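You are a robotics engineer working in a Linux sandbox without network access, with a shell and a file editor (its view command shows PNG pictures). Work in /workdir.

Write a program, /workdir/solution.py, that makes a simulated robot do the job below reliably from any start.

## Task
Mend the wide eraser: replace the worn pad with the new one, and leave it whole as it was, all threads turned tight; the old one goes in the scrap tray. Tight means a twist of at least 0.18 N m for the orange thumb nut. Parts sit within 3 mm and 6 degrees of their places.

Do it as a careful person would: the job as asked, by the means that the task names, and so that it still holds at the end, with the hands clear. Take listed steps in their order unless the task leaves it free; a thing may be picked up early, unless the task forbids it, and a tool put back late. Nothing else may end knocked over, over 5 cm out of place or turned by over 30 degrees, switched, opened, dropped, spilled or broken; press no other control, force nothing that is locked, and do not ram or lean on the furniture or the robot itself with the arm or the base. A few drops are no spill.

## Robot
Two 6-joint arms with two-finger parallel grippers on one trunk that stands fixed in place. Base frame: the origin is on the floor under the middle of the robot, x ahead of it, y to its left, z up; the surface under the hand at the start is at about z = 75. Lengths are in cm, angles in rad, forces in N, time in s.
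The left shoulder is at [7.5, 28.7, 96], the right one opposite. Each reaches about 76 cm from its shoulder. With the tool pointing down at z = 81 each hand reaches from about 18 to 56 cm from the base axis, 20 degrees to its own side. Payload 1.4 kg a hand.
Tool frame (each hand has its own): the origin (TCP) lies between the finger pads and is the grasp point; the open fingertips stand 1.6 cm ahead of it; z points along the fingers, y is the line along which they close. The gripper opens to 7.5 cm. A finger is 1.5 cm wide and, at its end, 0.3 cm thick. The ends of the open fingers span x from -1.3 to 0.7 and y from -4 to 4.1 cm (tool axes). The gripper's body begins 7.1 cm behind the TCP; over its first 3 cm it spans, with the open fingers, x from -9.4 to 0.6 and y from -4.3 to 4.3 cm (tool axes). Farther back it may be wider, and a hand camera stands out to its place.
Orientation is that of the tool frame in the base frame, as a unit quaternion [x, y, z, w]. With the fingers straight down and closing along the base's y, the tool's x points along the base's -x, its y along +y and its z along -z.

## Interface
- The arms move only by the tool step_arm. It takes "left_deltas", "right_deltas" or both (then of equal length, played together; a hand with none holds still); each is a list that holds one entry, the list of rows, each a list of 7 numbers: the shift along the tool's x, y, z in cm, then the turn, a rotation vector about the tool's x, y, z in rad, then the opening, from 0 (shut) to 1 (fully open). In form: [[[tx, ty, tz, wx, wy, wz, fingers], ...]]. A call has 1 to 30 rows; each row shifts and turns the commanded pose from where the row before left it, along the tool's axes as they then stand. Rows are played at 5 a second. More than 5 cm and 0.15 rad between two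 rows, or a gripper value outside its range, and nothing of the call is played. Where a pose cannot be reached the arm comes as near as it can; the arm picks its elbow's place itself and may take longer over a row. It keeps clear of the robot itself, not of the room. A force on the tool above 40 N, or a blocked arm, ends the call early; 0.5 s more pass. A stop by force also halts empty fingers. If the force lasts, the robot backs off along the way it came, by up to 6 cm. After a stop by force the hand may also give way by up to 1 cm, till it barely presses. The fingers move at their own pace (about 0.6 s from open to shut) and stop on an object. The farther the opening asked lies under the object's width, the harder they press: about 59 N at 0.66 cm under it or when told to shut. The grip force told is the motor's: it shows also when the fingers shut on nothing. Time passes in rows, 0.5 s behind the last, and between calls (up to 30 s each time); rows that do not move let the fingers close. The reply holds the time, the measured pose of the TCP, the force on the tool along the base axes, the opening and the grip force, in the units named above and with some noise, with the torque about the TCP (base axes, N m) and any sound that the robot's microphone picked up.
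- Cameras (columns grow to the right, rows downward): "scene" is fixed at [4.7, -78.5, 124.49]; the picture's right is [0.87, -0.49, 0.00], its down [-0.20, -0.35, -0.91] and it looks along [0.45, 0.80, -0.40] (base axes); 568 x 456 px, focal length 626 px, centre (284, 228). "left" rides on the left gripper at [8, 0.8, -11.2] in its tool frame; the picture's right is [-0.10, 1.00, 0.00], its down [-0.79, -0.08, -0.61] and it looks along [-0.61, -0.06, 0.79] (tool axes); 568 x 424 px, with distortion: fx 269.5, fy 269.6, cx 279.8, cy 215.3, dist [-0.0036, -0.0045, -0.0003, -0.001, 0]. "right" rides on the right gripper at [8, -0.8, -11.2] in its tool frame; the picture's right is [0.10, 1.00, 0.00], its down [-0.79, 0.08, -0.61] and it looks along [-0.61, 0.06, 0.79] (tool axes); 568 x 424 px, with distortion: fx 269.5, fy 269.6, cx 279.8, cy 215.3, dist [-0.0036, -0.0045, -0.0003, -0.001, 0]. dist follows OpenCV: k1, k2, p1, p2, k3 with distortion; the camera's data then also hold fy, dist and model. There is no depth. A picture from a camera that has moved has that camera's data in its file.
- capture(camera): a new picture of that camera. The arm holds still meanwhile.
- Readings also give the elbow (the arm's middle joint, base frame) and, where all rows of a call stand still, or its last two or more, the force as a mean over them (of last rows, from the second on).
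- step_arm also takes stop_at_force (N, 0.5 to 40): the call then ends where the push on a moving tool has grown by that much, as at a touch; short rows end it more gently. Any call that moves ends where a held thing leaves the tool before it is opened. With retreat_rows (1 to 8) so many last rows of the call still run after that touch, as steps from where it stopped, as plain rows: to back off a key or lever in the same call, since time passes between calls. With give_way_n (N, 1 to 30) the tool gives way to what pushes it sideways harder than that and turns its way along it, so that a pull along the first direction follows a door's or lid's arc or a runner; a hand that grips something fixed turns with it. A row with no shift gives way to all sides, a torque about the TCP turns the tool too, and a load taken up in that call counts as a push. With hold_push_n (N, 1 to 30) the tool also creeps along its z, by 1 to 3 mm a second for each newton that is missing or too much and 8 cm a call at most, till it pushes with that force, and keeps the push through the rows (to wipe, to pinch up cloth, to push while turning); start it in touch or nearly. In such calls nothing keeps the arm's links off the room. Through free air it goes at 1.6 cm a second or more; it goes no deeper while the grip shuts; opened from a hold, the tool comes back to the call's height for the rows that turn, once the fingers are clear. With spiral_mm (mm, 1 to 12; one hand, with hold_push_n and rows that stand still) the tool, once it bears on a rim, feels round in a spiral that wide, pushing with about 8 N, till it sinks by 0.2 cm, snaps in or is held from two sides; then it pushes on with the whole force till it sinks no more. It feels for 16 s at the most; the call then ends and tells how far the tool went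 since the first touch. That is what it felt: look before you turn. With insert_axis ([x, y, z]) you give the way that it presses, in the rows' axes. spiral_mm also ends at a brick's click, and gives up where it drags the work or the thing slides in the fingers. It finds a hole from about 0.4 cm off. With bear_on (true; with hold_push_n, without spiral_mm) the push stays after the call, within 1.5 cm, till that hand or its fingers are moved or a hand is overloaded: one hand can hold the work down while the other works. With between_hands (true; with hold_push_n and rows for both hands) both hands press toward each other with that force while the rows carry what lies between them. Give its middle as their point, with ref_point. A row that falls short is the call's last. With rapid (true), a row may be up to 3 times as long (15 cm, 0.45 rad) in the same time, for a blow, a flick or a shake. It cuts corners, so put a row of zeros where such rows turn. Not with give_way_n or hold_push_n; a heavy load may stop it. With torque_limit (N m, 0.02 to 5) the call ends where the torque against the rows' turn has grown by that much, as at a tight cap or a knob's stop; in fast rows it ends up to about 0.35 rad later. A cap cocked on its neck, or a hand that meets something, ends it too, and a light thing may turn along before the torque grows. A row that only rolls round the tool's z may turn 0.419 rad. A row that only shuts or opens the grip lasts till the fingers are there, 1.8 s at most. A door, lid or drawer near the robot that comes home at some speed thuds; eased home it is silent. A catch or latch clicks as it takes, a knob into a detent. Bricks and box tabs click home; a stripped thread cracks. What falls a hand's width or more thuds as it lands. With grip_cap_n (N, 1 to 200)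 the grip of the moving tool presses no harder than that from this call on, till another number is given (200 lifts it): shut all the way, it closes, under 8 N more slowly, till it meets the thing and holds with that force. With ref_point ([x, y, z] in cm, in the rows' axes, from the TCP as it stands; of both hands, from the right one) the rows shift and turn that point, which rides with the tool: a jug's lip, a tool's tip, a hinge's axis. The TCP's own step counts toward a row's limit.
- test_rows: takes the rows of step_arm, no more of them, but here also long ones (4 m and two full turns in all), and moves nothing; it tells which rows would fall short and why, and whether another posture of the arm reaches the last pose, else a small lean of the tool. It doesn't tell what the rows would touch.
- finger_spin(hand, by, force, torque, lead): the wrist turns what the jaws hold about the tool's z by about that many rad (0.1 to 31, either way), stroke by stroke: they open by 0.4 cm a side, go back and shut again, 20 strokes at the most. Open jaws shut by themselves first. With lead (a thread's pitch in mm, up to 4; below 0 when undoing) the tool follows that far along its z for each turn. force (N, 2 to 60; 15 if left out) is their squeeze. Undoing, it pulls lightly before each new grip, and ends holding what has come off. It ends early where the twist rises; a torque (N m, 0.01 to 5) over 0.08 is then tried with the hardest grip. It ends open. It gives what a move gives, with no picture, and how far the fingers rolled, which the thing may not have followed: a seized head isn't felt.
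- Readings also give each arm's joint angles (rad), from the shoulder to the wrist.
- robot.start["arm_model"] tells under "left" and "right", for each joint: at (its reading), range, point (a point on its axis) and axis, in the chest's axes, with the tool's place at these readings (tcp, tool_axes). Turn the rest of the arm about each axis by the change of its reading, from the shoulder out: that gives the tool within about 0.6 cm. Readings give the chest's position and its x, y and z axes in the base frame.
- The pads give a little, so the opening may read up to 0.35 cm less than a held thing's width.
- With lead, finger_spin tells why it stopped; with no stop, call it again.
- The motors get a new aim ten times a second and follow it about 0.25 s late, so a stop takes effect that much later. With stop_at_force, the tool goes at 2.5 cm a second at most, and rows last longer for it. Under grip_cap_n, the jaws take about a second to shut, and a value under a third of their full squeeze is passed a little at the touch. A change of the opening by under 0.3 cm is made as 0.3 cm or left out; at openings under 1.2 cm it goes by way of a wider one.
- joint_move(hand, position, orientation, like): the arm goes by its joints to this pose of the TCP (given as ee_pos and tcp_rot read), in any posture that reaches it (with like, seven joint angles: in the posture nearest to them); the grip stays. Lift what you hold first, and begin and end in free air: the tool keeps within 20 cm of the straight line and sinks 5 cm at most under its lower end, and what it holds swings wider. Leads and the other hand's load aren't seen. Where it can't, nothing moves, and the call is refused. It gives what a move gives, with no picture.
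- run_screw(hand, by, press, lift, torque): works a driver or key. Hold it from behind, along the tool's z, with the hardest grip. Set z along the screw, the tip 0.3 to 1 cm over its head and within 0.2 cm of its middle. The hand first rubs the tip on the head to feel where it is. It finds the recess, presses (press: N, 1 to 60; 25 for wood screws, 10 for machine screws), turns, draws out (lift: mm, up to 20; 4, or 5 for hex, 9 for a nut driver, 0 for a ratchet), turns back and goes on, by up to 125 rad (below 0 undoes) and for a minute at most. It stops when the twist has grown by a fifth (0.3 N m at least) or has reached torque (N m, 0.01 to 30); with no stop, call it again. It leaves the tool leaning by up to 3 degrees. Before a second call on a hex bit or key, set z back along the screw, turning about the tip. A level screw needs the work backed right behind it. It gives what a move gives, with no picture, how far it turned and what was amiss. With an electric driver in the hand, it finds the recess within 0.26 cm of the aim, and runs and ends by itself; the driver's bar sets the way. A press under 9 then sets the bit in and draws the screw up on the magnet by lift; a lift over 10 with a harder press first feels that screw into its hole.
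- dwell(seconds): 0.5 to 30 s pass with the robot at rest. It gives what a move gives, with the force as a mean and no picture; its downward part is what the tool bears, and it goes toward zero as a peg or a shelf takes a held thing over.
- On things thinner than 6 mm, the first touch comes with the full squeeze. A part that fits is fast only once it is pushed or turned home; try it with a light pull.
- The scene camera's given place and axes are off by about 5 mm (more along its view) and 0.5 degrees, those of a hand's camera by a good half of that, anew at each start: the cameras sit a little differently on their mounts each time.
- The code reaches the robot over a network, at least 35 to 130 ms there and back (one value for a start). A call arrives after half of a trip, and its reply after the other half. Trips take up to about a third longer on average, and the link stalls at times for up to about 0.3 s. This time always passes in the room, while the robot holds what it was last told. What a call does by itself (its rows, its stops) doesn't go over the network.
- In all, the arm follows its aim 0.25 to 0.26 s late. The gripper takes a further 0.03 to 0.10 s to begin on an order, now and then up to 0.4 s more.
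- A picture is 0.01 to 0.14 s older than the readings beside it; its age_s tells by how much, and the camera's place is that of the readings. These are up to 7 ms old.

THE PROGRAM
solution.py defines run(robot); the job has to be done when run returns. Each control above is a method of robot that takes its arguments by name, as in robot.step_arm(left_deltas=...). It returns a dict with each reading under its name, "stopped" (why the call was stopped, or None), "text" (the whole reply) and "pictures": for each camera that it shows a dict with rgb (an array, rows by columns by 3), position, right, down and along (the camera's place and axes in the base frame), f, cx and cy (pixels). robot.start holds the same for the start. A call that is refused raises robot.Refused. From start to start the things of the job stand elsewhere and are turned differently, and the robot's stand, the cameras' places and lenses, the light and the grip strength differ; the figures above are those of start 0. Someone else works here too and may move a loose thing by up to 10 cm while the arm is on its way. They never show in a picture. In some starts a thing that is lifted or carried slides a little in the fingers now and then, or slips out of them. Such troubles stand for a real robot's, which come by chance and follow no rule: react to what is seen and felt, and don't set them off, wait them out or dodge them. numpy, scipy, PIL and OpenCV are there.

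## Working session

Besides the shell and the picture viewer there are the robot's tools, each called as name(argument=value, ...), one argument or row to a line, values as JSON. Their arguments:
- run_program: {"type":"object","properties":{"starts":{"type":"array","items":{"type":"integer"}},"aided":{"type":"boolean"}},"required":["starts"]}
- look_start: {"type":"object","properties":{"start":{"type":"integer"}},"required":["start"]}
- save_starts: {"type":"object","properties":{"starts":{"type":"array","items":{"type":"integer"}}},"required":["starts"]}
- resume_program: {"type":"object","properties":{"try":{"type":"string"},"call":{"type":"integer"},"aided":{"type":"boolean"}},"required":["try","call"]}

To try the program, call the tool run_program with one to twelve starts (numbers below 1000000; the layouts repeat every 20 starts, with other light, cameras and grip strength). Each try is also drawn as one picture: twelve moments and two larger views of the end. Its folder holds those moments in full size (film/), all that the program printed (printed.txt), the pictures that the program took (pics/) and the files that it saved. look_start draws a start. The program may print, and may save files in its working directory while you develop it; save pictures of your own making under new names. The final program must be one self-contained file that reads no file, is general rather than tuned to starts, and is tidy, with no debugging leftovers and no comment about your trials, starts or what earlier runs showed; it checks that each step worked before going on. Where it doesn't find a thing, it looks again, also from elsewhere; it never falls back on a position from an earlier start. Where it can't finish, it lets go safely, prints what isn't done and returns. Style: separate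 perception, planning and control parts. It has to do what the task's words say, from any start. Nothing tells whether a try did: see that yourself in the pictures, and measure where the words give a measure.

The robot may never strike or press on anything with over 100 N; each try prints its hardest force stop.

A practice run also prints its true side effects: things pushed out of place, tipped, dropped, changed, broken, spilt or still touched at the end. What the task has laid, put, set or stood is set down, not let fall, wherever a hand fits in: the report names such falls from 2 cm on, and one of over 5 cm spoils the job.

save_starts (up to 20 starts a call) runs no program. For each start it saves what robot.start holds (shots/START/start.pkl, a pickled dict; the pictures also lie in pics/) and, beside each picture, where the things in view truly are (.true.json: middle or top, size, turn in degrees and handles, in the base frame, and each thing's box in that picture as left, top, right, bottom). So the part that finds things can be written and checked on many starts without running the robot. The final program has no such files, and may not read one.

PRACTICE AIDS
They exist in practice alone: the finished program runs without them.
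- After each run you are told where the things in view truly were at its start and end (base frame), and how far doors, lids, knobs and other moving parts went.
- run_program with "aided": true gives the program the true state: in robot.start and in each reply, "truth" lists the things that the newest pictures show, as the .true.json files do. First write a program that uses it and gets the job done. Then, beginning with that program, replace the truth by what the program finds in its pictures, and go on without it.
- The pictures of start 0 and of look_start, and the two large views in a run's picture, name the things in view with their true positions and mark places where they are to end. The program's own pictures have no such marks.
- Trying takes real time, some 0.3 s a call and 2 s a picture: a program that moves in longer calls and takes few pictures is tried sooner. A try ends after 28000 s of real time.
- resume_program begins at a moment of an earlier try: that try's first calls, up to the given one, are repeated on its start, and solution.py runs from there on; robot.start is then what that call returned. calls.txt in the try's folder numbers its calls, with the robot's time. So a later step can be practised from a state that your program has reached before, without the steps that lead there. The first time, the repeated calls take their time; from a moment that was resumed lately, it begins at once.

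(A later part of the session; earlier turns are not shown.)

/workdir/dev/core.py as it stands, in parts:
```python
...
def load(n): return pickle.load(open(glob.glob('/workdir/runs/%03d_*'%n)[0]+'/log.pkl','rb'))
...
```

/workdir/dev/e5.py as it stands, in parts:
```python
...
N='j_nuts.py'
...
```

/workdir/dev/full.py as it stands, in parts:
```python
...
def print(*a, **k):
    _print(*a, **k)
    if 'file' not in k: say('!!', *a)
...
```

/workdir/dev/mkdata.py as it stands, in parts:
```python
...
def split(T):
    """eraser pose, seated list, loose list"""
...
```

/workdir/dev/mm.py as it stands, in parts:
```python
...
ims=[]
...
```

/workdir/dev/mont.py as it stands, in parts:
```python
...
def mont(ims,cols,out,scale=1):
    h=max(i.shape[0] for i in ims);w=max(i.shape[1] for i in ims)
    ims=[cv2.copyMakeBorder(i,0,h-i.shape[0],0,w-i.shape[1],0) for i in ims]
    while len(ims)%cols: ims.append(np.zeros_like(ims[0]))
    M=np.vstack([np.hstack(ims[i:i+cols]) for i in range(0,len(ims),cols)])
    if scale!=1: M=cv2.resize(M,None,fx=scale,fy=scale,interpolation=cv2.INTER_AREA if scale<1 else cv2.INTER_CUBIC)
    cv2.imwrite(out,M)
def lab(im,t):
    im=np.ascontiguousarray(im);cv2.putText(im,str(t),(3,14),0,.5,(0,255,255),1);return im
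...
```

run_program(
  starts=[142,143,144,145,146,147,148,149,150,151],
)

```text
start 142: the program ran to its end; ended at 1101 s after 692 calls; force stops 0; side effects: none; picture: runs/032_start142/film.png
truly, at the start (base frame, cm): wide eraser body middle [51.2, 15.6, 78.8], turned -99.0 degrees; outer felt pad middle [52.0, 20.2, 79.6], turned -99.0 degrees; new pad middle [36.5, 15.2, 77.4], turned -64.0 degrees; outer felt pad middle [50.4, 10.9, 79.6], turned -99.0 degrees; pad frame middle [51.2, 15.6, 78.9], turned -99.0 degrees; thick brass washer middle [52.8, 25.4, 79.7], turned -99.0 degrees; thick brass washer middle [49.6, 5.7, 79.7], turned -99.0 degrees; orange thumb nut middle [52.8, 25.4, 80.8], turned -99.0 degrees; orange thumb nut middle [49.6, 5.7, 80.8], turned -99.0 degrees; worn pad middle [51.2, 15.6, 79.6], turned -99.0 degrees; scrap tray top [46.7, -10.7, 76.3], turned 59.0 degrees; mending board middle [44.3, 7.1, 75.4], turned -87.0 degrees; scrap tray middle [46.7, -10.7, 77.4], turned 59.0 degrees
truly, at the end (base frame, cm): wide eraser body middle [49.8, 15.5, 78.8], turned -105.0 degrees; outer felt pad middle [51.0, 20.1, 79.6], turned -105.0 degrees; new pad middle [49.8, 15.6, 79.6], turned -105.0 degrees; outer felt pad middle [48.6, 11.0, 79.6], turned -105.0 degrees; pad frame middle [49.9, 15.5, 78.9], turned -105.0 degrees; thick brass washer middle [52.4, 25.2, 79.7], turned -105.0 degrees; thick brass washer middle [47.2, 5.8, 79.7], turned -105.0 degrees; orange thumb nut middle [52.4, 25.2, 80.8], turned 4.0 degrees; orange thumb nut middle [47.2, 5.8, 80.8], turned -90.0 degrees; worn pad middle [46.8, -10.8, 77.8], turned -61.0 degrees; scrap tray top [46.7, -10.7, 76.3], turned 59.0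 degrees; scrap tray middle [46.7, -10.7, 77.4], turned 59.0 degrees
The eraser is mended.

start 143: the program ran to its end; ended at 1019 s after 593 calls; force stops 0; side effects: none; picture: runs/032_start143/film.png
truly, at the start (base frame, cm): wide eraser body middle [40.1, 4.0, 78.8], turned -111.0 degrees; outer felt pad middle [41.7, 8.4, 79.6], turned -111.0 degrees; new pad middle [44.2, 28.7, 77.4], turned 165.0 degrees; outer felt pad middle [38.4, -0.4, 79.6], turned -111.0 degrees; pad frame middle [40.1, 4.0, 78.9], turned -111.0 degrees; thick brass washer middle [43.6, 13.3, 79.7], turned -111.0 degrees; thick brass washer middle [36.5, -5.3, 79.7], turned -111.0 degrees; orange thumb nut middle [43.6, 13.3, 80.8], turned -111.0 degrees; orange thumb nut middle [36.5, -5.3, 80.8], turned -111.0 degrees; worn pad middle [40.1, 4.0, 79.6], turned -111.0 degrees; scrap tray top [35.9, -17.6, 76.3], turned 160.0 degrees; scrap tray middle [35.9, -17.6, 77.4], turned 160.0 degrees; mending board middle [39.6, 1.1, 75.4], turned -103.0 degrees
truly, at the end (base frame, cm): wide eraser body middle [40.1, 4.1, 78.8], turned -111.0 degrees; outer felt pad middle [41.8, 8.4, 79.6], turned -111.0 degrees; new pad middle [40.1, 4.1, 79.6], turned 69.0 degrees; outer felt pad middle [38.4, -0.3, 79.6], turned -111.0 degrees; pad frame middle [40.1, 4.1, 78.9], turned -112.0 degrees; thick brass washer middle [43.8, 13.4, 79.7], turned -96.0 degrees; thick brass washer middle [36.5, -5.3, 79.7], turned -112.0 degrees; orange thumb nut middle [43.8, 13.4, 80.8], turned 76.0 degrees; orange thumb nut middle [36.5, -5.3, 80.8], turned -29.0 degrees; worn pad middle [36.0, -17.2, 77.8], turned -140.0 degrees; scrap tray top [35.9, -17.6, 76.3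], turned 160.0 degrees; scrap tray middle [35.9, -17.6, 77.4], turned 160.0 degrees
The eraser is mended.

start 144: the program ran to its end; ended at 988 s after 613 calls; force stops 0; side effects: none; picture: runs/032_start144/film.png
truly, at the start (base frame, cm): wide eraser body middle [40.4, 9.3, 78.8], turned -102.0 degrees; outer felt pad middle [41.4, 13.9, 79.6], turned -102.0 degrees; new pad middle [30.8, 14.9, 77.4], turned -17.0 degrees; outer felt pad middle [39.4, 4.7, 79.6], turned -102.0 degrees; pad frame middle [40.4, 9.3, 78.9], turned -102.0 degrees; thick brass washer middle [42.5, 19.1, 79.7], turned -102.0 degrees; thick brass washer middle [38.2, -0.5, 79.7], turned -102.0 degrees; orange thumb nut middle [42.5, 19.1, 80.8], turned -102.0 degrees; orange thumb nut middle [38.2, -0.5, 80.8], turned -102.0 degrees; worn pad middle [40.4, 9.3, 79.6], turned -102.0 degrees; scrap tray top [34.7, -22.8, 76.3], turned -97.0 degrees; scrap tray middle [34.7, -22.8, 77.4], turned -97.0 degrees; mending board middle [35.3, 4.4, 75.4], turned -97.0 degrees; eraser leaflet middle [69.5, 10.7, 88.3], turned -101.0 degrees
truly, at the end (base frame, cm): wide eraser body middle [40.5, 8.8, 78.8], turned -99.0 degrees; outer felt pad middle [41.3, 13.4, 79.6], turned -99.0 degrees; new pad middle [40.5, 8.8, 79.6], turned -99.0 degrees; outer felt pad middle [39.8, 4.2, 79.6], turned -99.0 degrees; pad frame middle [40.5, 8.8, 78.9], turned -99.0 degrees; thick brass washer middle [42.1, 18.6, 79.7], turned -114.0 degrees; thick brass washer middle [39.0, -1.1, 79.7], turned -115.0 degrees; orange thumb nut middle [42.2, 18.6, 80.8], turned 35.0 degrees; orange thumb nut middle [38.9, -1.1, 80.8], turned -19.0 degrees; worn pad middle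 [35.2, -22.7, 77.8], turned -158.0 degrees; scrap tray top [34.7, -22.8, 76.3], turned -97.0 degrees; scrap tray middle [34.7, -22.8, 77.4], turned -97.0 degrees; mending board middle [35.3, 4.4, 75.4], turned -98.0 degrees
While trying to put on the second nut: a thing lies elsewhere than was planned for.
The eraser is mended.

start 145: the program ran to its end; ended at 1121 s after 631 calls; force stops 0; side effects: none; picture: runs/032_start145/film.png
truly, at the start (base frame, cm): wide eraser body middle [43.3, -7.0, 78.8], turned -93.0 degrees; outer felt pad middle [43.6, -2.3, 79.6], turned -93.0 degrees; new pad middle [30.3, -7.3, 77.4], turned -80.0 degrees; outer felt pad middle [43.1, -11.7, 79.6], turned -93.0 degrees; pad frame middle [43.3, -7.0, 78.9], turned -93.0 degrees; thick brass washer middle [43.8, 3.0, 79.7], turned -93.0 degrees; thick brass washer middle [42.8, -17.0, 79.7], turned -93.0 degrees; orange thumb nut middle [43.8, 3.0, 80.8], turned -93.0 degrees; orange thumb nut middle [42.8, -17.0, 80.8], turned -93.0 degrees; worn pad middle [43.3, -7.0, 79.6], turned -93.0 degrees; scrap tray top [33.6, -35.0, 76.3], turned -102.0 degrees; scrap tray middle [33.6, -35.0, 77.4], turned -102.0 degrees; mending board middle [36.3, -8.0, 75.4], turned -102.0 degrees; small whiteboard middle [68.9, 41.3, 75.4], turned -100.0 degrees
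truly, at the end (base frame, cm): wide eraser body middle [42.1, -6.9, 78.8], turned -97.0 degrees; outer felt pad middle [42.7, -2.3, 79.6], turned -97.0 degrees; new pad middle [42.1, -7.0, 79.6], turned -97.0 degrees; outer felt pad middle [41.5, -11.6, 79.6], turned -97.0 degrees; pad frame middle [42.1, -6.9, 78.9], turned -97.0 degrees; thick brass washer middle [43.3, 3.0, 79.7], turned -102.0 degrees; thick brass washer middle [40.9, -16.8, 79.7], turned -96.0 degrees; orange thumb nut middle [43.3, 3.0, 80.8], turned -37.0 degrees; orange thumb nut middle [40.9, -16.8, 80.8], turned -16.0 degrees; worn pad middle [33.9, -35.0, 77.8], turned 168.0 degrees; scrap tray top [33.6, -35.0, 76.3], turned -102.0 degrees; scrap tray middle [33.6, -35.0, 77.4], turned -102.0 degrees; mending board middle [36.2, -8.0, 75.4], turned -102.0 degrees
The eraser is mended.

start 146: the program ran to its end; ended at 1025 s after 643 calls; force stops 0; side effects: none; picture: runs/032_start146/film.png
truly, at the start (base frame, cm): wide eraser body middle [41.4, 7.8, 78.8], turned -124.0 degrees; outer felt pad middle [44.1, 11.6, 79.6], turned -124.0 degrees; new pad middle [34.5, 34.3, 77.4], turned 144.0 degrees; outer felt pad middle [38.8, 3.9, 79.6], turned -124.0 degrees; pad frame middle [41.4, 7.8, 78.9], turned -124.0 degrees; thick brass washer middle [47.1, 16.0, 79.7], turned -124.0 degrees; thick brass washer middle [35.8, -0.5, 79.7], turned -124.0 degrees; orange thumb nut middle [47.1, 16.0, 80.8], turned -124.0 degrees; orange thumb nut middle [35.8, -0.5, 80.8], turned -124.0 degrees; worn pad middle [41.4, 7.8, 79.6], turned -124.0 degrees; scrap tray top [46.0, -13.9, 76.3], turned -83.0 degrees; mending board middle [39.8, 12.5, 75.4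], turned -83.0 degrees; scrap tray middle [46.0, -13.9, 77.4], turned -83.0 degrees
truly, at the end (base frame, cm): wide eraser body middle [41.5, 7.8, 78.8], turned -122.0 degrees; outer felt pad middle [43.9, 11.9, 79.6], turned -122.0 degrees; new pad middle [41.5, 7.9, 79.6], turned 58.0 degrees; outer felt pad middle [39.0, 3.9, 79.6], turned -122.0 degrees; pad frame middle [41.5, 7.9, 78.9], turned -122.0 degrees; thick brass washer middle [46.7, 16.3, 79.7], turned -137.0 degrees; thick brass washer middle [36.2, -0.7, 79.7], turned -135.0 degrees; orange thumb nut middle [46.7, 16.3, 80.8], turned -25.0 degrees; orange thumb nut middle [36.2, -0.7, 80.8], turned -53.0 degrees; worn pad middle [46.5, -13.7, 77.8], turned -143.0 degrees; scrap tray top [46.0, -13.9, 76.3], turned -83.0 degrees; mending board middle [39.8, 12.5, 75.4], turned -83.0 degrees; scrap tray middle [46.0, -13.9, 77.4], turned -83.0 degrees
The eraser is mended.

start 147: the program ran to its end; ended at 1394 s after 910 calls; force stops 0; side effects: none; picture: runs/032_start147/film.png
truly, at the start (base frame, cm): wide eraser body middle [26.0, 14.4, 78.8], turned -109.0 degrees; outer felt pad middle [27.5, 18.8, 79.6], turned -109.0 degrees; new pad middle [21.4, 37.1, 77.4], turned 1.0 degrees; outer felt pad middle [24.5, 10.0, 79.6], turned -109.0 degrees; pad frame middle [26.0, 14.4, 78.9], turned -109.0 degrees; thick brass washer middle [29.2, 23.9, 79.7], turned -109.0 degrees; thick brass washer middle [22.8, 4.9, 79.7], turned -109.0 degrees; orange thumb nut middle [29.2, 23.9, 80.8], turned -109.0 degrees; orange thumb nut middle [22.8, 4.9, 80.8], turned -109.0 degrees; worn pad middle [26.0, 14.4, 79.6], turned -109.0 degrees; scrap tray top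 [40.6, -9.5, 76.3], turned -77.0 degrees; scrap tray middle [40.6, -9.5, 77.4], turned -77.0 degrees; mending board middle [31.4, 16.1, 75.4], turned -77.0 degrees; eraser leaflet middle [60.2, 31.1, 88.3], turned -87.0 degrees
truly, at the end (base frame, cm): wide eraser body middle [26.2, 7.3, 78.8], turned -118.0 degrees; outer felt pad middle [28.5, 11.5, 79.6], turned -118.0 degrees; new pad middle [26.2, 7.4, 79.6], turned -118.0 degrees; outer felt pad middle [24.0, 3.2, 79.6], turned -119.0 degrees; pad frame middle [26.2, 7.4, 78.9], turned -118.0 degrees; thick brass washer middle [31.0, 16.1, 79.7], turned -118.0 degrees; thick brass washer middle [21.4, -1.5, 79.7], turned -58.0 degrees; orange thumb nut middle [30.9, 16.1, 80.8], turned -32.0 degrees; orange thumb nut middle [21.4, -1.5, 80.8], turned -77.0 degrees; worn pad middle [41.2, -9.3, 77.8], turned 163.0 degrees; scrap tray top [40.6, -9.5, 76.3], turned -77.0 degrees; mending board middle [31.4, 16.1, 75.4], turned -77.0 degrees; eraser leaflet middle [60.2, 31.1, 88.3], turned -87.0 degrees; scrap tray middle [40.6, -9.5, 77.4], turned -77.0 degrees
While trying to put the worn pad in the scrap tray: the worn pad slipped out of the fingers.
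While trying to put the worn pad in the scrap tray: a thing lies elsewhere than was planned for.
While trying to seat the new pad: the new pad is not where it was.
While trying to seat the new pad: the new pad is not where it was.
While trying to seat the new pad: the new pad is not where it was.
While trying to seat the new pad: a thing lies elsewhere than was planned for.
While trying to seat the new pad: the new pad did not go into its seat.
The eraser is mended.

start 148: the program ran to its end; ended at 1150 s after 702 calls; force stops 0; side effects: none; picture: runs/032_start148/film.png
truly, at the start (base frame, cm): wide eraser body middle [48.6, -7.8, 78.8], turned -77.0 degrees; outer felt pad middle [47.5, -3.2, 79.6], turned -77.0 degrees; new pad middle [36.4, 21.0, 77.4], turned -156.0 degrees; outer felt pad middle [49.7, -12.4, 79.6], turned -77.0 degrees; pad frame middle [48.6, -7.8, 78.9], turned -77.0 degrees; thick brass washer middle [46.3, 2.0, 79.7], turned -77.0 degrees; thick brass washer middle [50.9, -17.5, 79.7], turned -77.0 degrees; orange thumb nut middle [46.3, 2.0, 80.8], turned -77.0 degrees; orange thumb nut middle [50.9, -17.5, 80.8], turned -77.0 degrees; worn pad middle [48.6, -7.8, 79.6], turned -77.0 degrees; scrap tray top [44.0, -34.0, 76.3], turned -90.0 degrees; mending board middle [41.0, -6.9, 75.4], turned -90.0 degrees; scrap tray middle [44.0, -34.0, 77.4], turned -90.0 degrees
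truly, at the end (base frame, cm): wide eraser body middle [48.7, -6.6, 78.8], turned -78.0 degrees; outer felt pad middle [47.7, -2.0, 79.6], turned -78.0 degrees; new pad middle [48.7, -6.7, 79.6], turned 102.0 degrees; outer felt pad middle [49.7, -11.2, 79.6], turned -78.0 degrees; pad frame middle [48.7, -6.7, 78.9], turned -78.0 degrees; thick brass washer middle [46.5, 3.1, 79.7], turned 88.0 degrees; thick brass washer middle [50.8, -16.3, 79.7], turned -77.0 degrees; orange thumb nut middle [46.5, 3.1, 80.8], turned -3.0 degrees; orange thumb nut middle [50.8, -16.4, 80.8], turned -22.0 degrees; worn pad middle [44.1, -33.9, 77.8], turned -180.0 degrees; scrap tray top [43.9, -33.9, 76.3], turned -90.0 degrees; scrap tray middle [43.9, -33.9, 77.4], turned -90.0 degrees; mending board middle [41.0, -6.9, 75.4], turned -90.0 degrees
The eraser is mended.

start 149: the program ran to its end; ended at 1135 s after 735 calls; force stops 0; side effects: none; picture: runs/032_start149/film.png
truly, at the start (base frame, cm): wide eraser body middle [47.2, -6.1, 78.8], turned -128.0 degrees; outer felt pad middle [50.1, -2.4, 79.6], turned -128.0 degrees; new pad middle [61.8, 19.7, 77.4], turned -87.0 degrees; outer felt pad middle [44.3, -9.8, 79.6], turned -128.0 degrees; pad frame middle [47.2, -6.1, 78.9], turned -128.0 degrees; thick brass washer middle [53.4, 1.8, 79.7], turned -128.0 degrees; thick brass washer middle [41.1, -14.0, 79.7], turned -128.0 degrees; orange thumb nut middle [53.4, 1.8, 80.8], turned -128.0 degrees; orange thumb nut middle [41.1, -14.0, 80.8], turned -128.0 degrees; worn pad middle [47.2, -6.1, 79.6], turned -128.0 degrees; scrap tray top [45.7, -34.3, 76.3], turned -98.0 degrees; scrap tray middle [45.7, -34.3, 77.4], turned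 -98.0 degrees; mending board middle [46.7, -7.2, 75.4], turned -98.0 degrees
truly, at the end (base frame, cm): wide eraser body middle [46.6, -5.9, 78.8], turned -128.0 degrees; outer felt pad middle [49.5, -2.2, 79.6], turned -128.0 degrees; new pad middle [46.6, -5.9, 79.6], turned -128.0 degrees; outer felt pad middle [43.7, -9.6, 79.6], turned -128.0 degrees; pad frame middle [46.7, -5.8, 78.9], turned -128.0 degrees; thick brass washer middle [52.8, 2.0, 79.7], turned -112.0 degrees; thick brass washer middle [40.5, -13.8, 79.7], turned -112.0 degrees; orange thumb nut middle [52.8, 2.0, 80.8], turned -89.0 degrees; orange thumb nut middle [40.5, -13.8, 80.8], turned -56.0 degrees; worn pad middle [46.3, -34.6, 77.8], turned 171.0 degrees; scrap tray top [45.8, -34.3, 76.3], turned -98.0 degrees; scrap tray middle [45.8, -34.3, 77.4], turned -98.0 degrees
The eraser is mended.

start 150: the program ran to its end; ended at 1182 s after 781 calls; force stops 0; side effects: be nut0 is still touched; picture: runs/032_start150/film.png
truly, at the start (base frame, cm): wide eraser body middle [44.7, 8.5, 78.8], turned -54.0 degrees; outer felt pad middle [41.9, 12.3, 79.6], turned -54.0 degrees; new pad middle [35.7, 39.3, 77.4], turned -103.0 degrees; outer felt pad middle [47.5, 4.7, 79.6], turned -54.0 degrees; pad frame middle [44.7, 8.5, 78.9], turned -54.0 degrees; thick brass washer middle [38.7, 16.6, 79.7], turned -54.0 degrees; thick brass washer middle [50.6, 0.5, 79.7], turned -54.0 degrees; orange thumb nut middle [38.7, 16.6, 80.8], turned -54.0 degrees; orange thumb nut middle [50.6, 0.5, 80.8], turned -54.0 degrees; worn pad middle [44.7, 8.5, 79.6], turned -54.0 degrees; scrap tray top [46.1, -15.1, 76.3], turned -85.0 degrees; mending board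 middle [40.7, 11.6, 75.4], turned -85.0 degrees; scrap tray middle [46.1, -15.1, 77.4], turned -85.0 degrees; eraser leaflet middle [68.0, 23.3, 88.3], turned -85.0 degrees
truly, at the end (base frame, cm): wide eraser body middle [44.5, 8.8, 78.8], turned -49.0 degrees; outer felt pad middle [41.4, 12.4, 79.6], turned -49.0 degrees; new pad middle [44.5, 8.8, 79.6], turned 131.0 degrees; outer felt pad middle [47.6, 5.3, 79.6], turned -49.0 degrees; pad frame middle [44.5, 8.8, 78.9], turned -49.0 degrees; thick brass washer middle [38.0, 16.4, 79.7], turned 10.0 degrees; thick brass washer middle [51.1, 1.3, 79.7], turned -64.0 degrees; orange thumb nut middle [51.0, 1.3, 80.8], turned 19.0 degrees; worn pad middle [46.6, -15.2, 77.8], turned -55.0 degrees; scrap tray top [46.1, -15.2, 76.3], turned -85.0 degrees; mending board middle [40.7, 11.6, 75.4], turned -85.0 degrees; scrap tray middle [46.1, -15.2, 77.4], turned -85.0 degrees
While trying to put on the first nut: the nut slipped out of the fingers.
While trying to put on the first nut: the nut is not where it was.
While trying to put on the first nut: the nut is not where it was.
While trying to put on the first nut: the nut is not where it was.
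While trying to put on the first nut: the nut is nowhere to be seen.
While trying to put on the first nut: the nut is not where it was.
While trying to put on the first nut: the nut is not where it was.
Not done: put on the first nut; tighten the first nut; check the mended eraser

start 151: the program ran to its end; ended at 1086 s after 718 calls; force stops 0; side effects: none; picture: runs/032_start151/film.png
truly, at the start (base frame, cm): wide eraser body middle [51.5, -15.9, 78.8], turned -95.0 degrees; outer felt pad middle [51.9, -11.3, 79.6], turned -95.0 degrees; new pad middle [43.8, 4.0, 77.4], turned -54.0 degrees; outer felt pad middle [51.0, -20.6, 79.6], turned -95.0 degrees; pad frame middle [51.5, -15.9, 78.9], turned -95.0 degrees; thick brass washer middle [52.4, -6.0, 79.7], turned -95.0 degrees; thick brass washer middle [50.5, -25.9, 79.7], turned -95.0 degrees; orange thumb nut middle [52.4, -6.0, 80.8], turned -95.0 degrees; orange thumb nut middle [50.5, -25.9, 80.8], turned -95.0 degrees; worn pad middle [51.5, -15.9, 79.6], turned -95.0 degrees; scrap tray top [40.6, -41.5, 76.3], turned -104.0 degrees; scrap tray middle [40.6, -41.5, 77.4], turned -104.0 degrees; mending board middle [44.0, -14.5, 75.4], turned -104.0 degrees
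truly, at the end (base frame, cm): wide eraser body middle [51.2, -15.9, 78.8], turned -92.0 degrees; outer felt pad middle [51.3, -11.2, 79.6], turned -92.0 degrees; new pad middle [51.2, -15.9, 79.6], turned -91.0 degrees; outer felt pad middle [51.1, -20.6, 79.6], turned -92.0 degrees; pad frame middle [51.2, -15.9, 78.9], turned -91.0 degrees; thick brass washer middle [51.5, -5.9, 79.7], turned -91.0 degrees; thick brass washer middle [50.9, -25.9, 79.7], turned -47.0 degrees; orange thumb nut middle [51.5, -5.9, 80.8], turned -2.0 degrees; orange thumb nut middle [50.9, -25.9, 80.8], turned -88.0 degrees; worn pad middle [40.8, -41.5, 77.8], turned -43.0 degrees; scrap tray top [40.6, -41.5, 76.3], turned -104.0 degrees; scrap tray middle [40.6, -41.5, 77.4], turned -104.0 degrees; mending board middle [44.0, -14.5, 75.4], turned -104.0 degrees
The eraser is mended.
```

View /workdir/runs/032_start150/film.png

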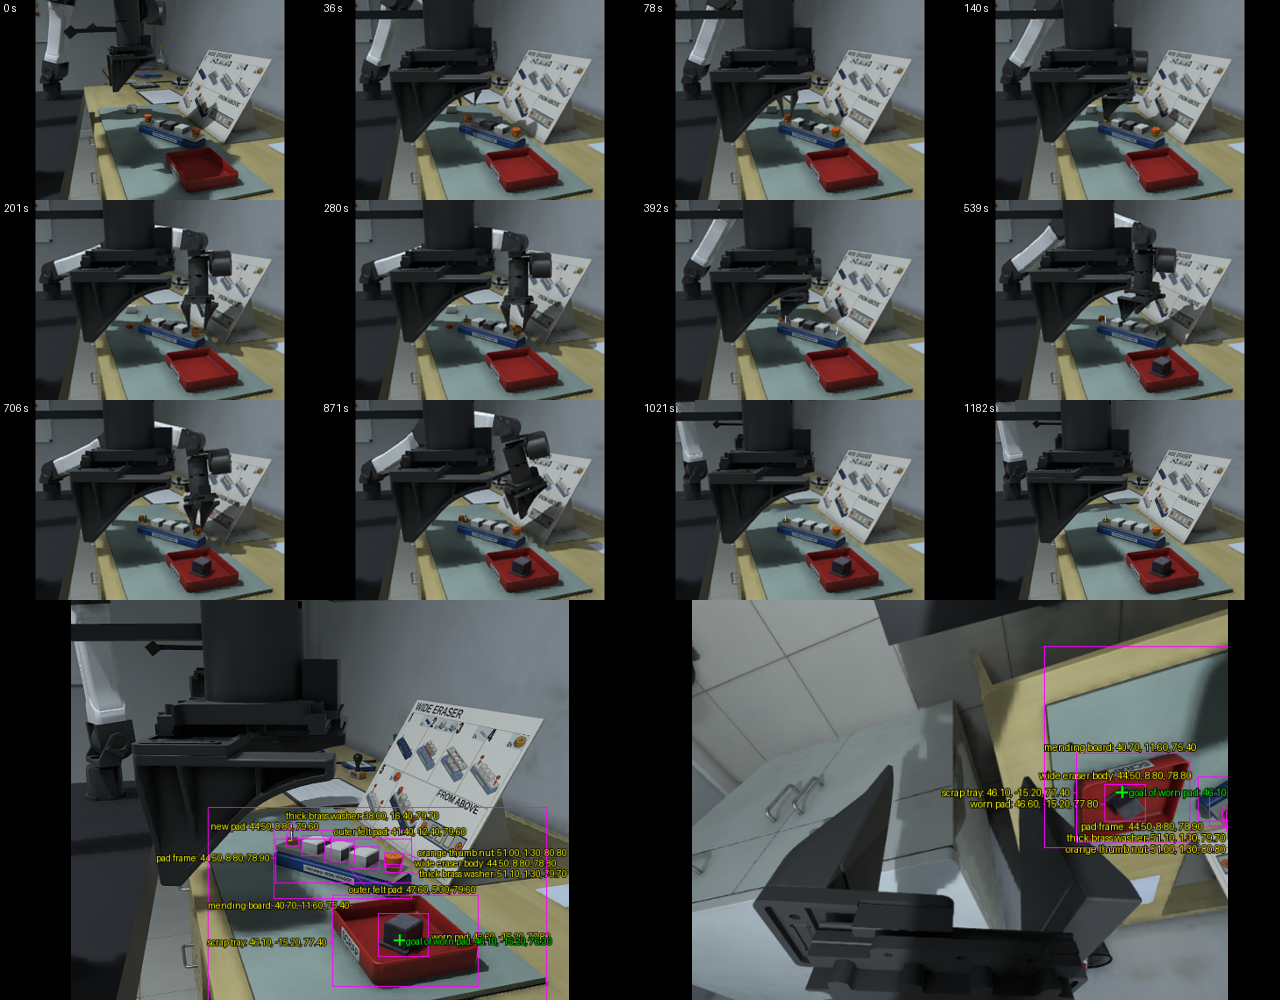

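```bash
cd /workdir; cat dev/mm.py; ls runs/032_start150/pics | grep png | tail -90 | tr '\n' ' '; echo; ls runs/032_start147/pics | grep png | wc -l; grep -c capture runs/032_start150/calls.txt
```

```text
from mont import *
run=sys.argv[1];lo,hi=int(sys.argv[2]),int(sys.argv[3]);sc=float(sys.argv[4]) if len(sys.argv)>4 else .45;cols=int(sys.argv[5]) if len(sys.argv)>5 else 5
fs=sorted(glob.glob('/workdir/runs/%s/pics/*.png'%run),key=lambda f:int(os.path.basename(f).split('_')[0]))
fs=[f for f in fs if lo<=int(os.path.basename(f).split('_')[0])<=hi]
ims=[]
for f in fs:
    im=cv2.imread(f);im=cv2.convertScaleAbs(im,alpha=100/im.mean());ims.append(lab(cv2.resize(im,None,fx=sc,fy=sc,interpolation=cv2.INTER_AREA),os.path.basename(f)[:-4]))
mont(ims,cols,'/workdir/v/a.png');print(len(ims))
512_left.png 515_left.png 518_left.png 521_left.png 524_left.png 528_left.png 530_left.png 533_left.png 535_left.png 538_left.png 541_left.png 544_left.png 547_left.png 551_left.png 554_left.png 556_left.png 572_left.png 575_left.png 592_left.png 596_left.png 610_left.png 612_left.png 614_left.png 617_left.png 619_left.png 624_left.png 626_left.png 628_left.png 634_left.png 638_left.png 640_left.png 642_left.png 644_left.png 646_left.png 648_left.png 650_left.png 652_left.png 657_left.png 660_left.png 663_left.png 666_left.png 670_left.png 674_right.png 679_left.png 682_left.png 685_left.png 688_left.png 691_left.png 694_left.png 699_right.png 703_left.png 706_left.png 710_left.png 713_left.png 716_left.png 719_left.png 722_left.png 725_left.png 729_right.png 734_left.png 737_left.png 741_left.png 744_left.png 747_left.png 750_left.png 753_left.png 756_left.png 760_right.png 764_left.png 767_left.png 772_right.png 775_right.png 779_left.png 782_left.png 785_left.png 788_left.png 791_left.png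 794_left.png 797_left.png 801_right.png 805_right.png 810_left.png 813_left.png 816_left.png 819_left.png 822_left.png 826_right.png 830_left.png 833_left.png 837_left.png 
286
247
```

```bash
cd /workdir/dev; ./py mm.py 032_start150 624 670 .45 5
```

```text
17
```

View /workdir/v/a.png

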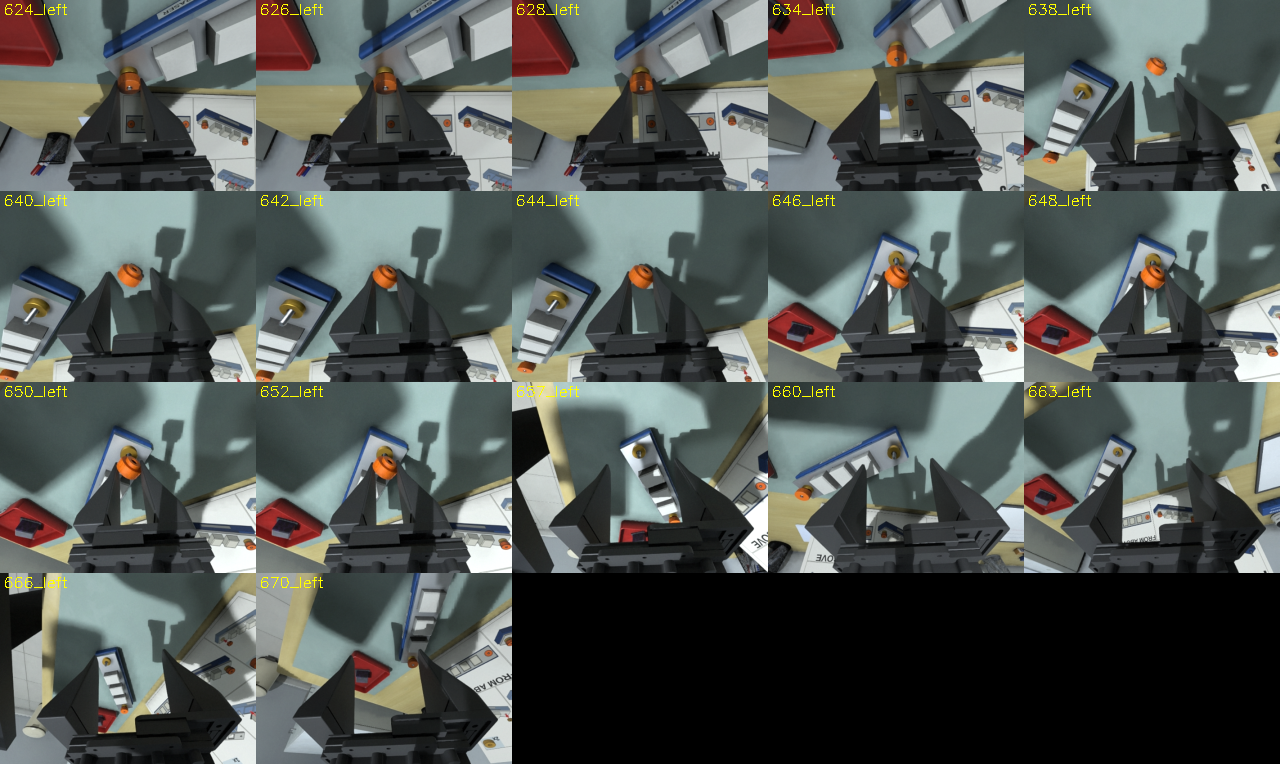

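```bash
cd /workdir/dev; cat > zc.py <<'E'
from mont import *
run=sys.argv[1];x0,y0,x1,y1=map(int,sys.argv[2].split(','));sc=float(sys.argv[3]);cols=int(sys.argv[4]);ims=[]
for n in sys.argv[5:]:
    f=glob.glob('/workdir/runs/%s/pics/%03d_*.png'%(run,int(n)))[0]
    im=cv2.imread(f);im=cv2.convertScaleAbs(im,alpha=100/im.mean())[y0:y1,x0:x1];ims.append(lab(cv2.resize(im,None,fx=sc,fy=sc,interpolation=cv2.INTER_CUBIC),os.path.basename(f)[:-4]))
mont(ims,cols,'/workdir/v/a.png')
E
./py zc.py 032_start150 220,110,350,240 2.4 4 638 640 642 644 646 648 650 652; cp ../v/a.png ../v/b.png; ./py mm.py 032_start150 95 150 .36 6
```

```text
14
```

View /workdir/v/b.png

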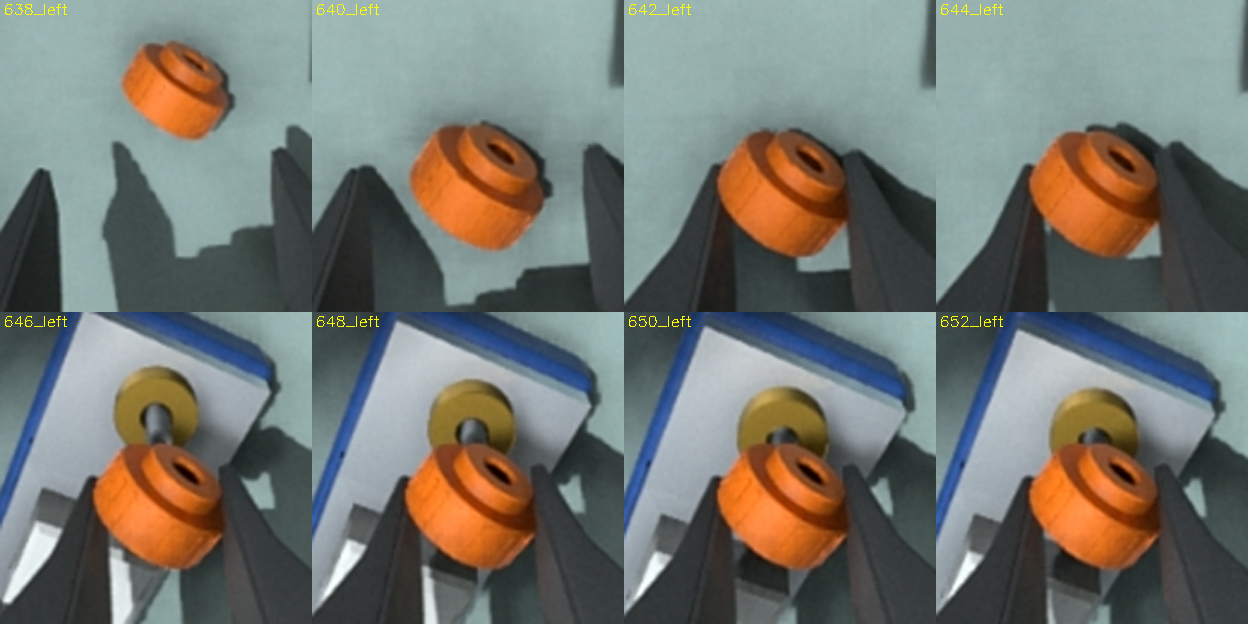

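View /workdir/v/a.png

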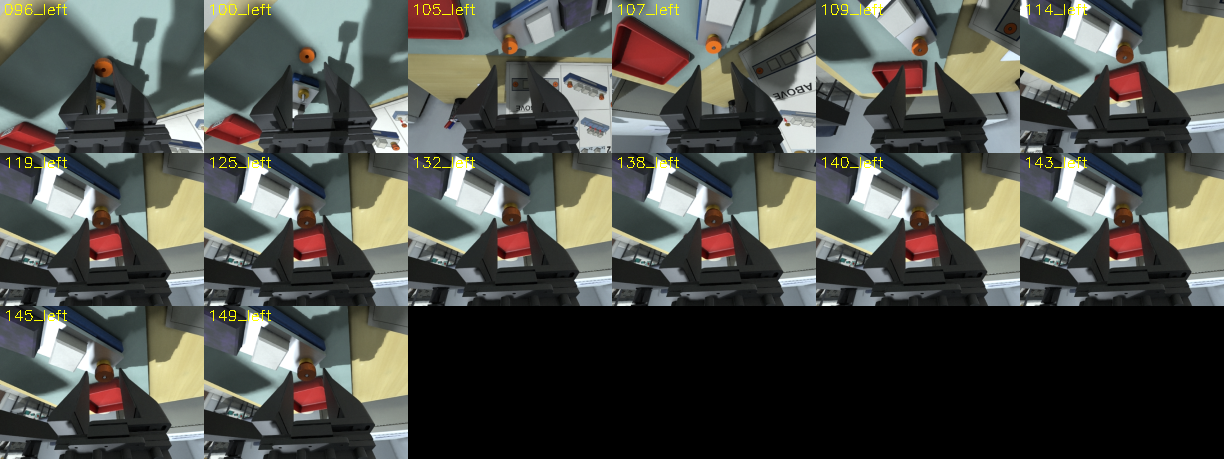

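```bash
cd /workdir/dev; cat ../runs/032_start150/pics/638_left.json | head -c 700; echo; cat > spot.py <<'E'
from mont import *
import json
run=sys.argv[1];ref=int(sys.argv[2]);u,v=map(float,sys.argv[3].split(','));lo,hi=int(sys.argv[4]),int(sys.argv[5]);R=float(sys.argv[6]);every=int(sys.argv[7]) if len(sys.argv)>7 else 1
fs=sorted(glob.glob('/workdir/runs/%s/pics/*.png'%run),key=lambda f:int(os.path.basename(f).split('_')[0]));N=lambda f:int(os.path.basename(f).split('_')[0])
def cam(f):
    d=json.load(open(f[:-4]+'.json'));return np.array(d['position']),np.array([d['right'],d['down'],d['along']]),d['f'],np.array([d['cx'],d['cy']])
p,A,F,c=cam([f for f in fs if N(f)==ref][0]);r=A.T@[*(([u,v]-c)/F),1];P=p+r*(76.9-p[2])/r[2];print(P);ims=[]
for f in fs:
    if not lo<=N(f)<=hi: continue
    p,A,F,c=cam(f);q=A@(P-p);px=q[:2]/q[2]*F+c
    if q[2]>3 and 10<px[0]<558 and 10<px[1]<330:
        im=cv2.imread(f);im=cv2.convertScaleAbs(im,alpha=100/im.mean());s=int(2*R*F/q[2]);ims.append(lab(cv2.resize(cv2.getRectSubPix(im,(s,s),tuple(px)),(140,140)),str(N(f))))
mont(ims[::every],9,'/workdir/v/a.png');print(len(ims))
E
./py spot.py 032_start150 638 293,147 96 638 6
```

```text
{"position": [29.79, 27.02, 93.21], "right": [0.1887, 0.9817, 0.0275], "down": [0.7477, -0.1617, 0.6441], "along": [0.6368, -0.101, -0.7645], "f": 269.5, "cx": 279.8, "cy": 215.3, "fy": 269.6, "dist": [-0.0036, -0.0045, -0.0003, -0.001, 0], "model": "radial", "age_s": 0.019}
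[37.82803868 26.80984186 76.9       ]
9
```

View /workdir/v/a.png

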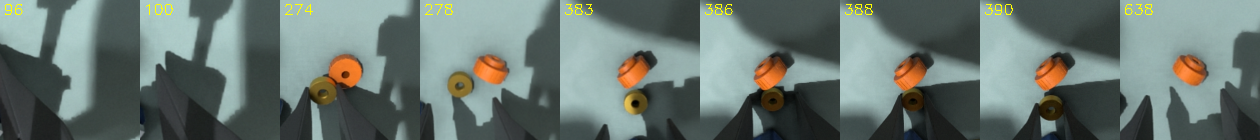

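```bash
cd /workdir/dev; ls ../runs/032_start147/pics | grep png | sed 's/.png//; s/_left/L/; s/_right/R/' | tr '\n' ' ' | cut -c300-900; ./py mm.py 032_start147 300 400 .32 7
```

```text
 201L 205L 209L 211L 213L 215L 219L 224L 226L 228L 230L 232L 234L 239L 244R 247R 249R 252R 254R 258R 262R 267R 269R 271R 277L 283R 286R 288R 290R 293R 297R 301R 306L 308L 312L 316L 318L 321L 325L 328L 331L 334L 338L 340L 342L 344L 346L 349L 353L 356L 359L 361L 363L 367L 369L 372L 375L 377L 379L 382L 387L 389L 391L 397L 401L 403L 405L 410L 416L 420L 422L 424L 429L 434L 437L 439L 442L 447L 452L 456L 458L 460L 465L 471L 475L 477L 479L 484L 489L 495L 497L 499L 502L 504L 509L 511L 513L 518L 521L 523L 525L 529L 533L 537L 540L 542L 544L 546L 548L 554L 556L 558L 561L 564L 566L 568L 571L 573L 575L 577L 
33
```

View /workdir/v/a.png

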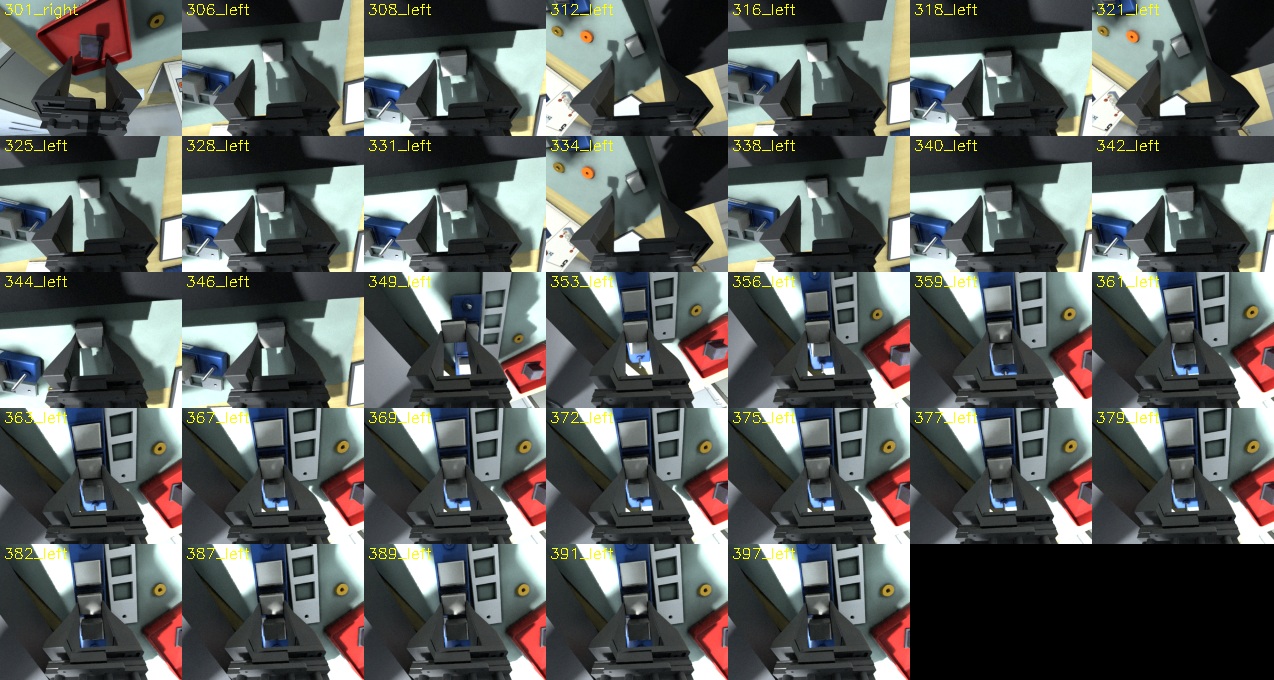

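```bash
cd /workdir/dev; ./py mm.py 032_start147 239 297 .42 5; cp ../v/a.png ../v/b.png; ./py zc.py 032_start147 130,0,450,330 1.3 3 349 353 356 359 361 382
```

```text
18
```

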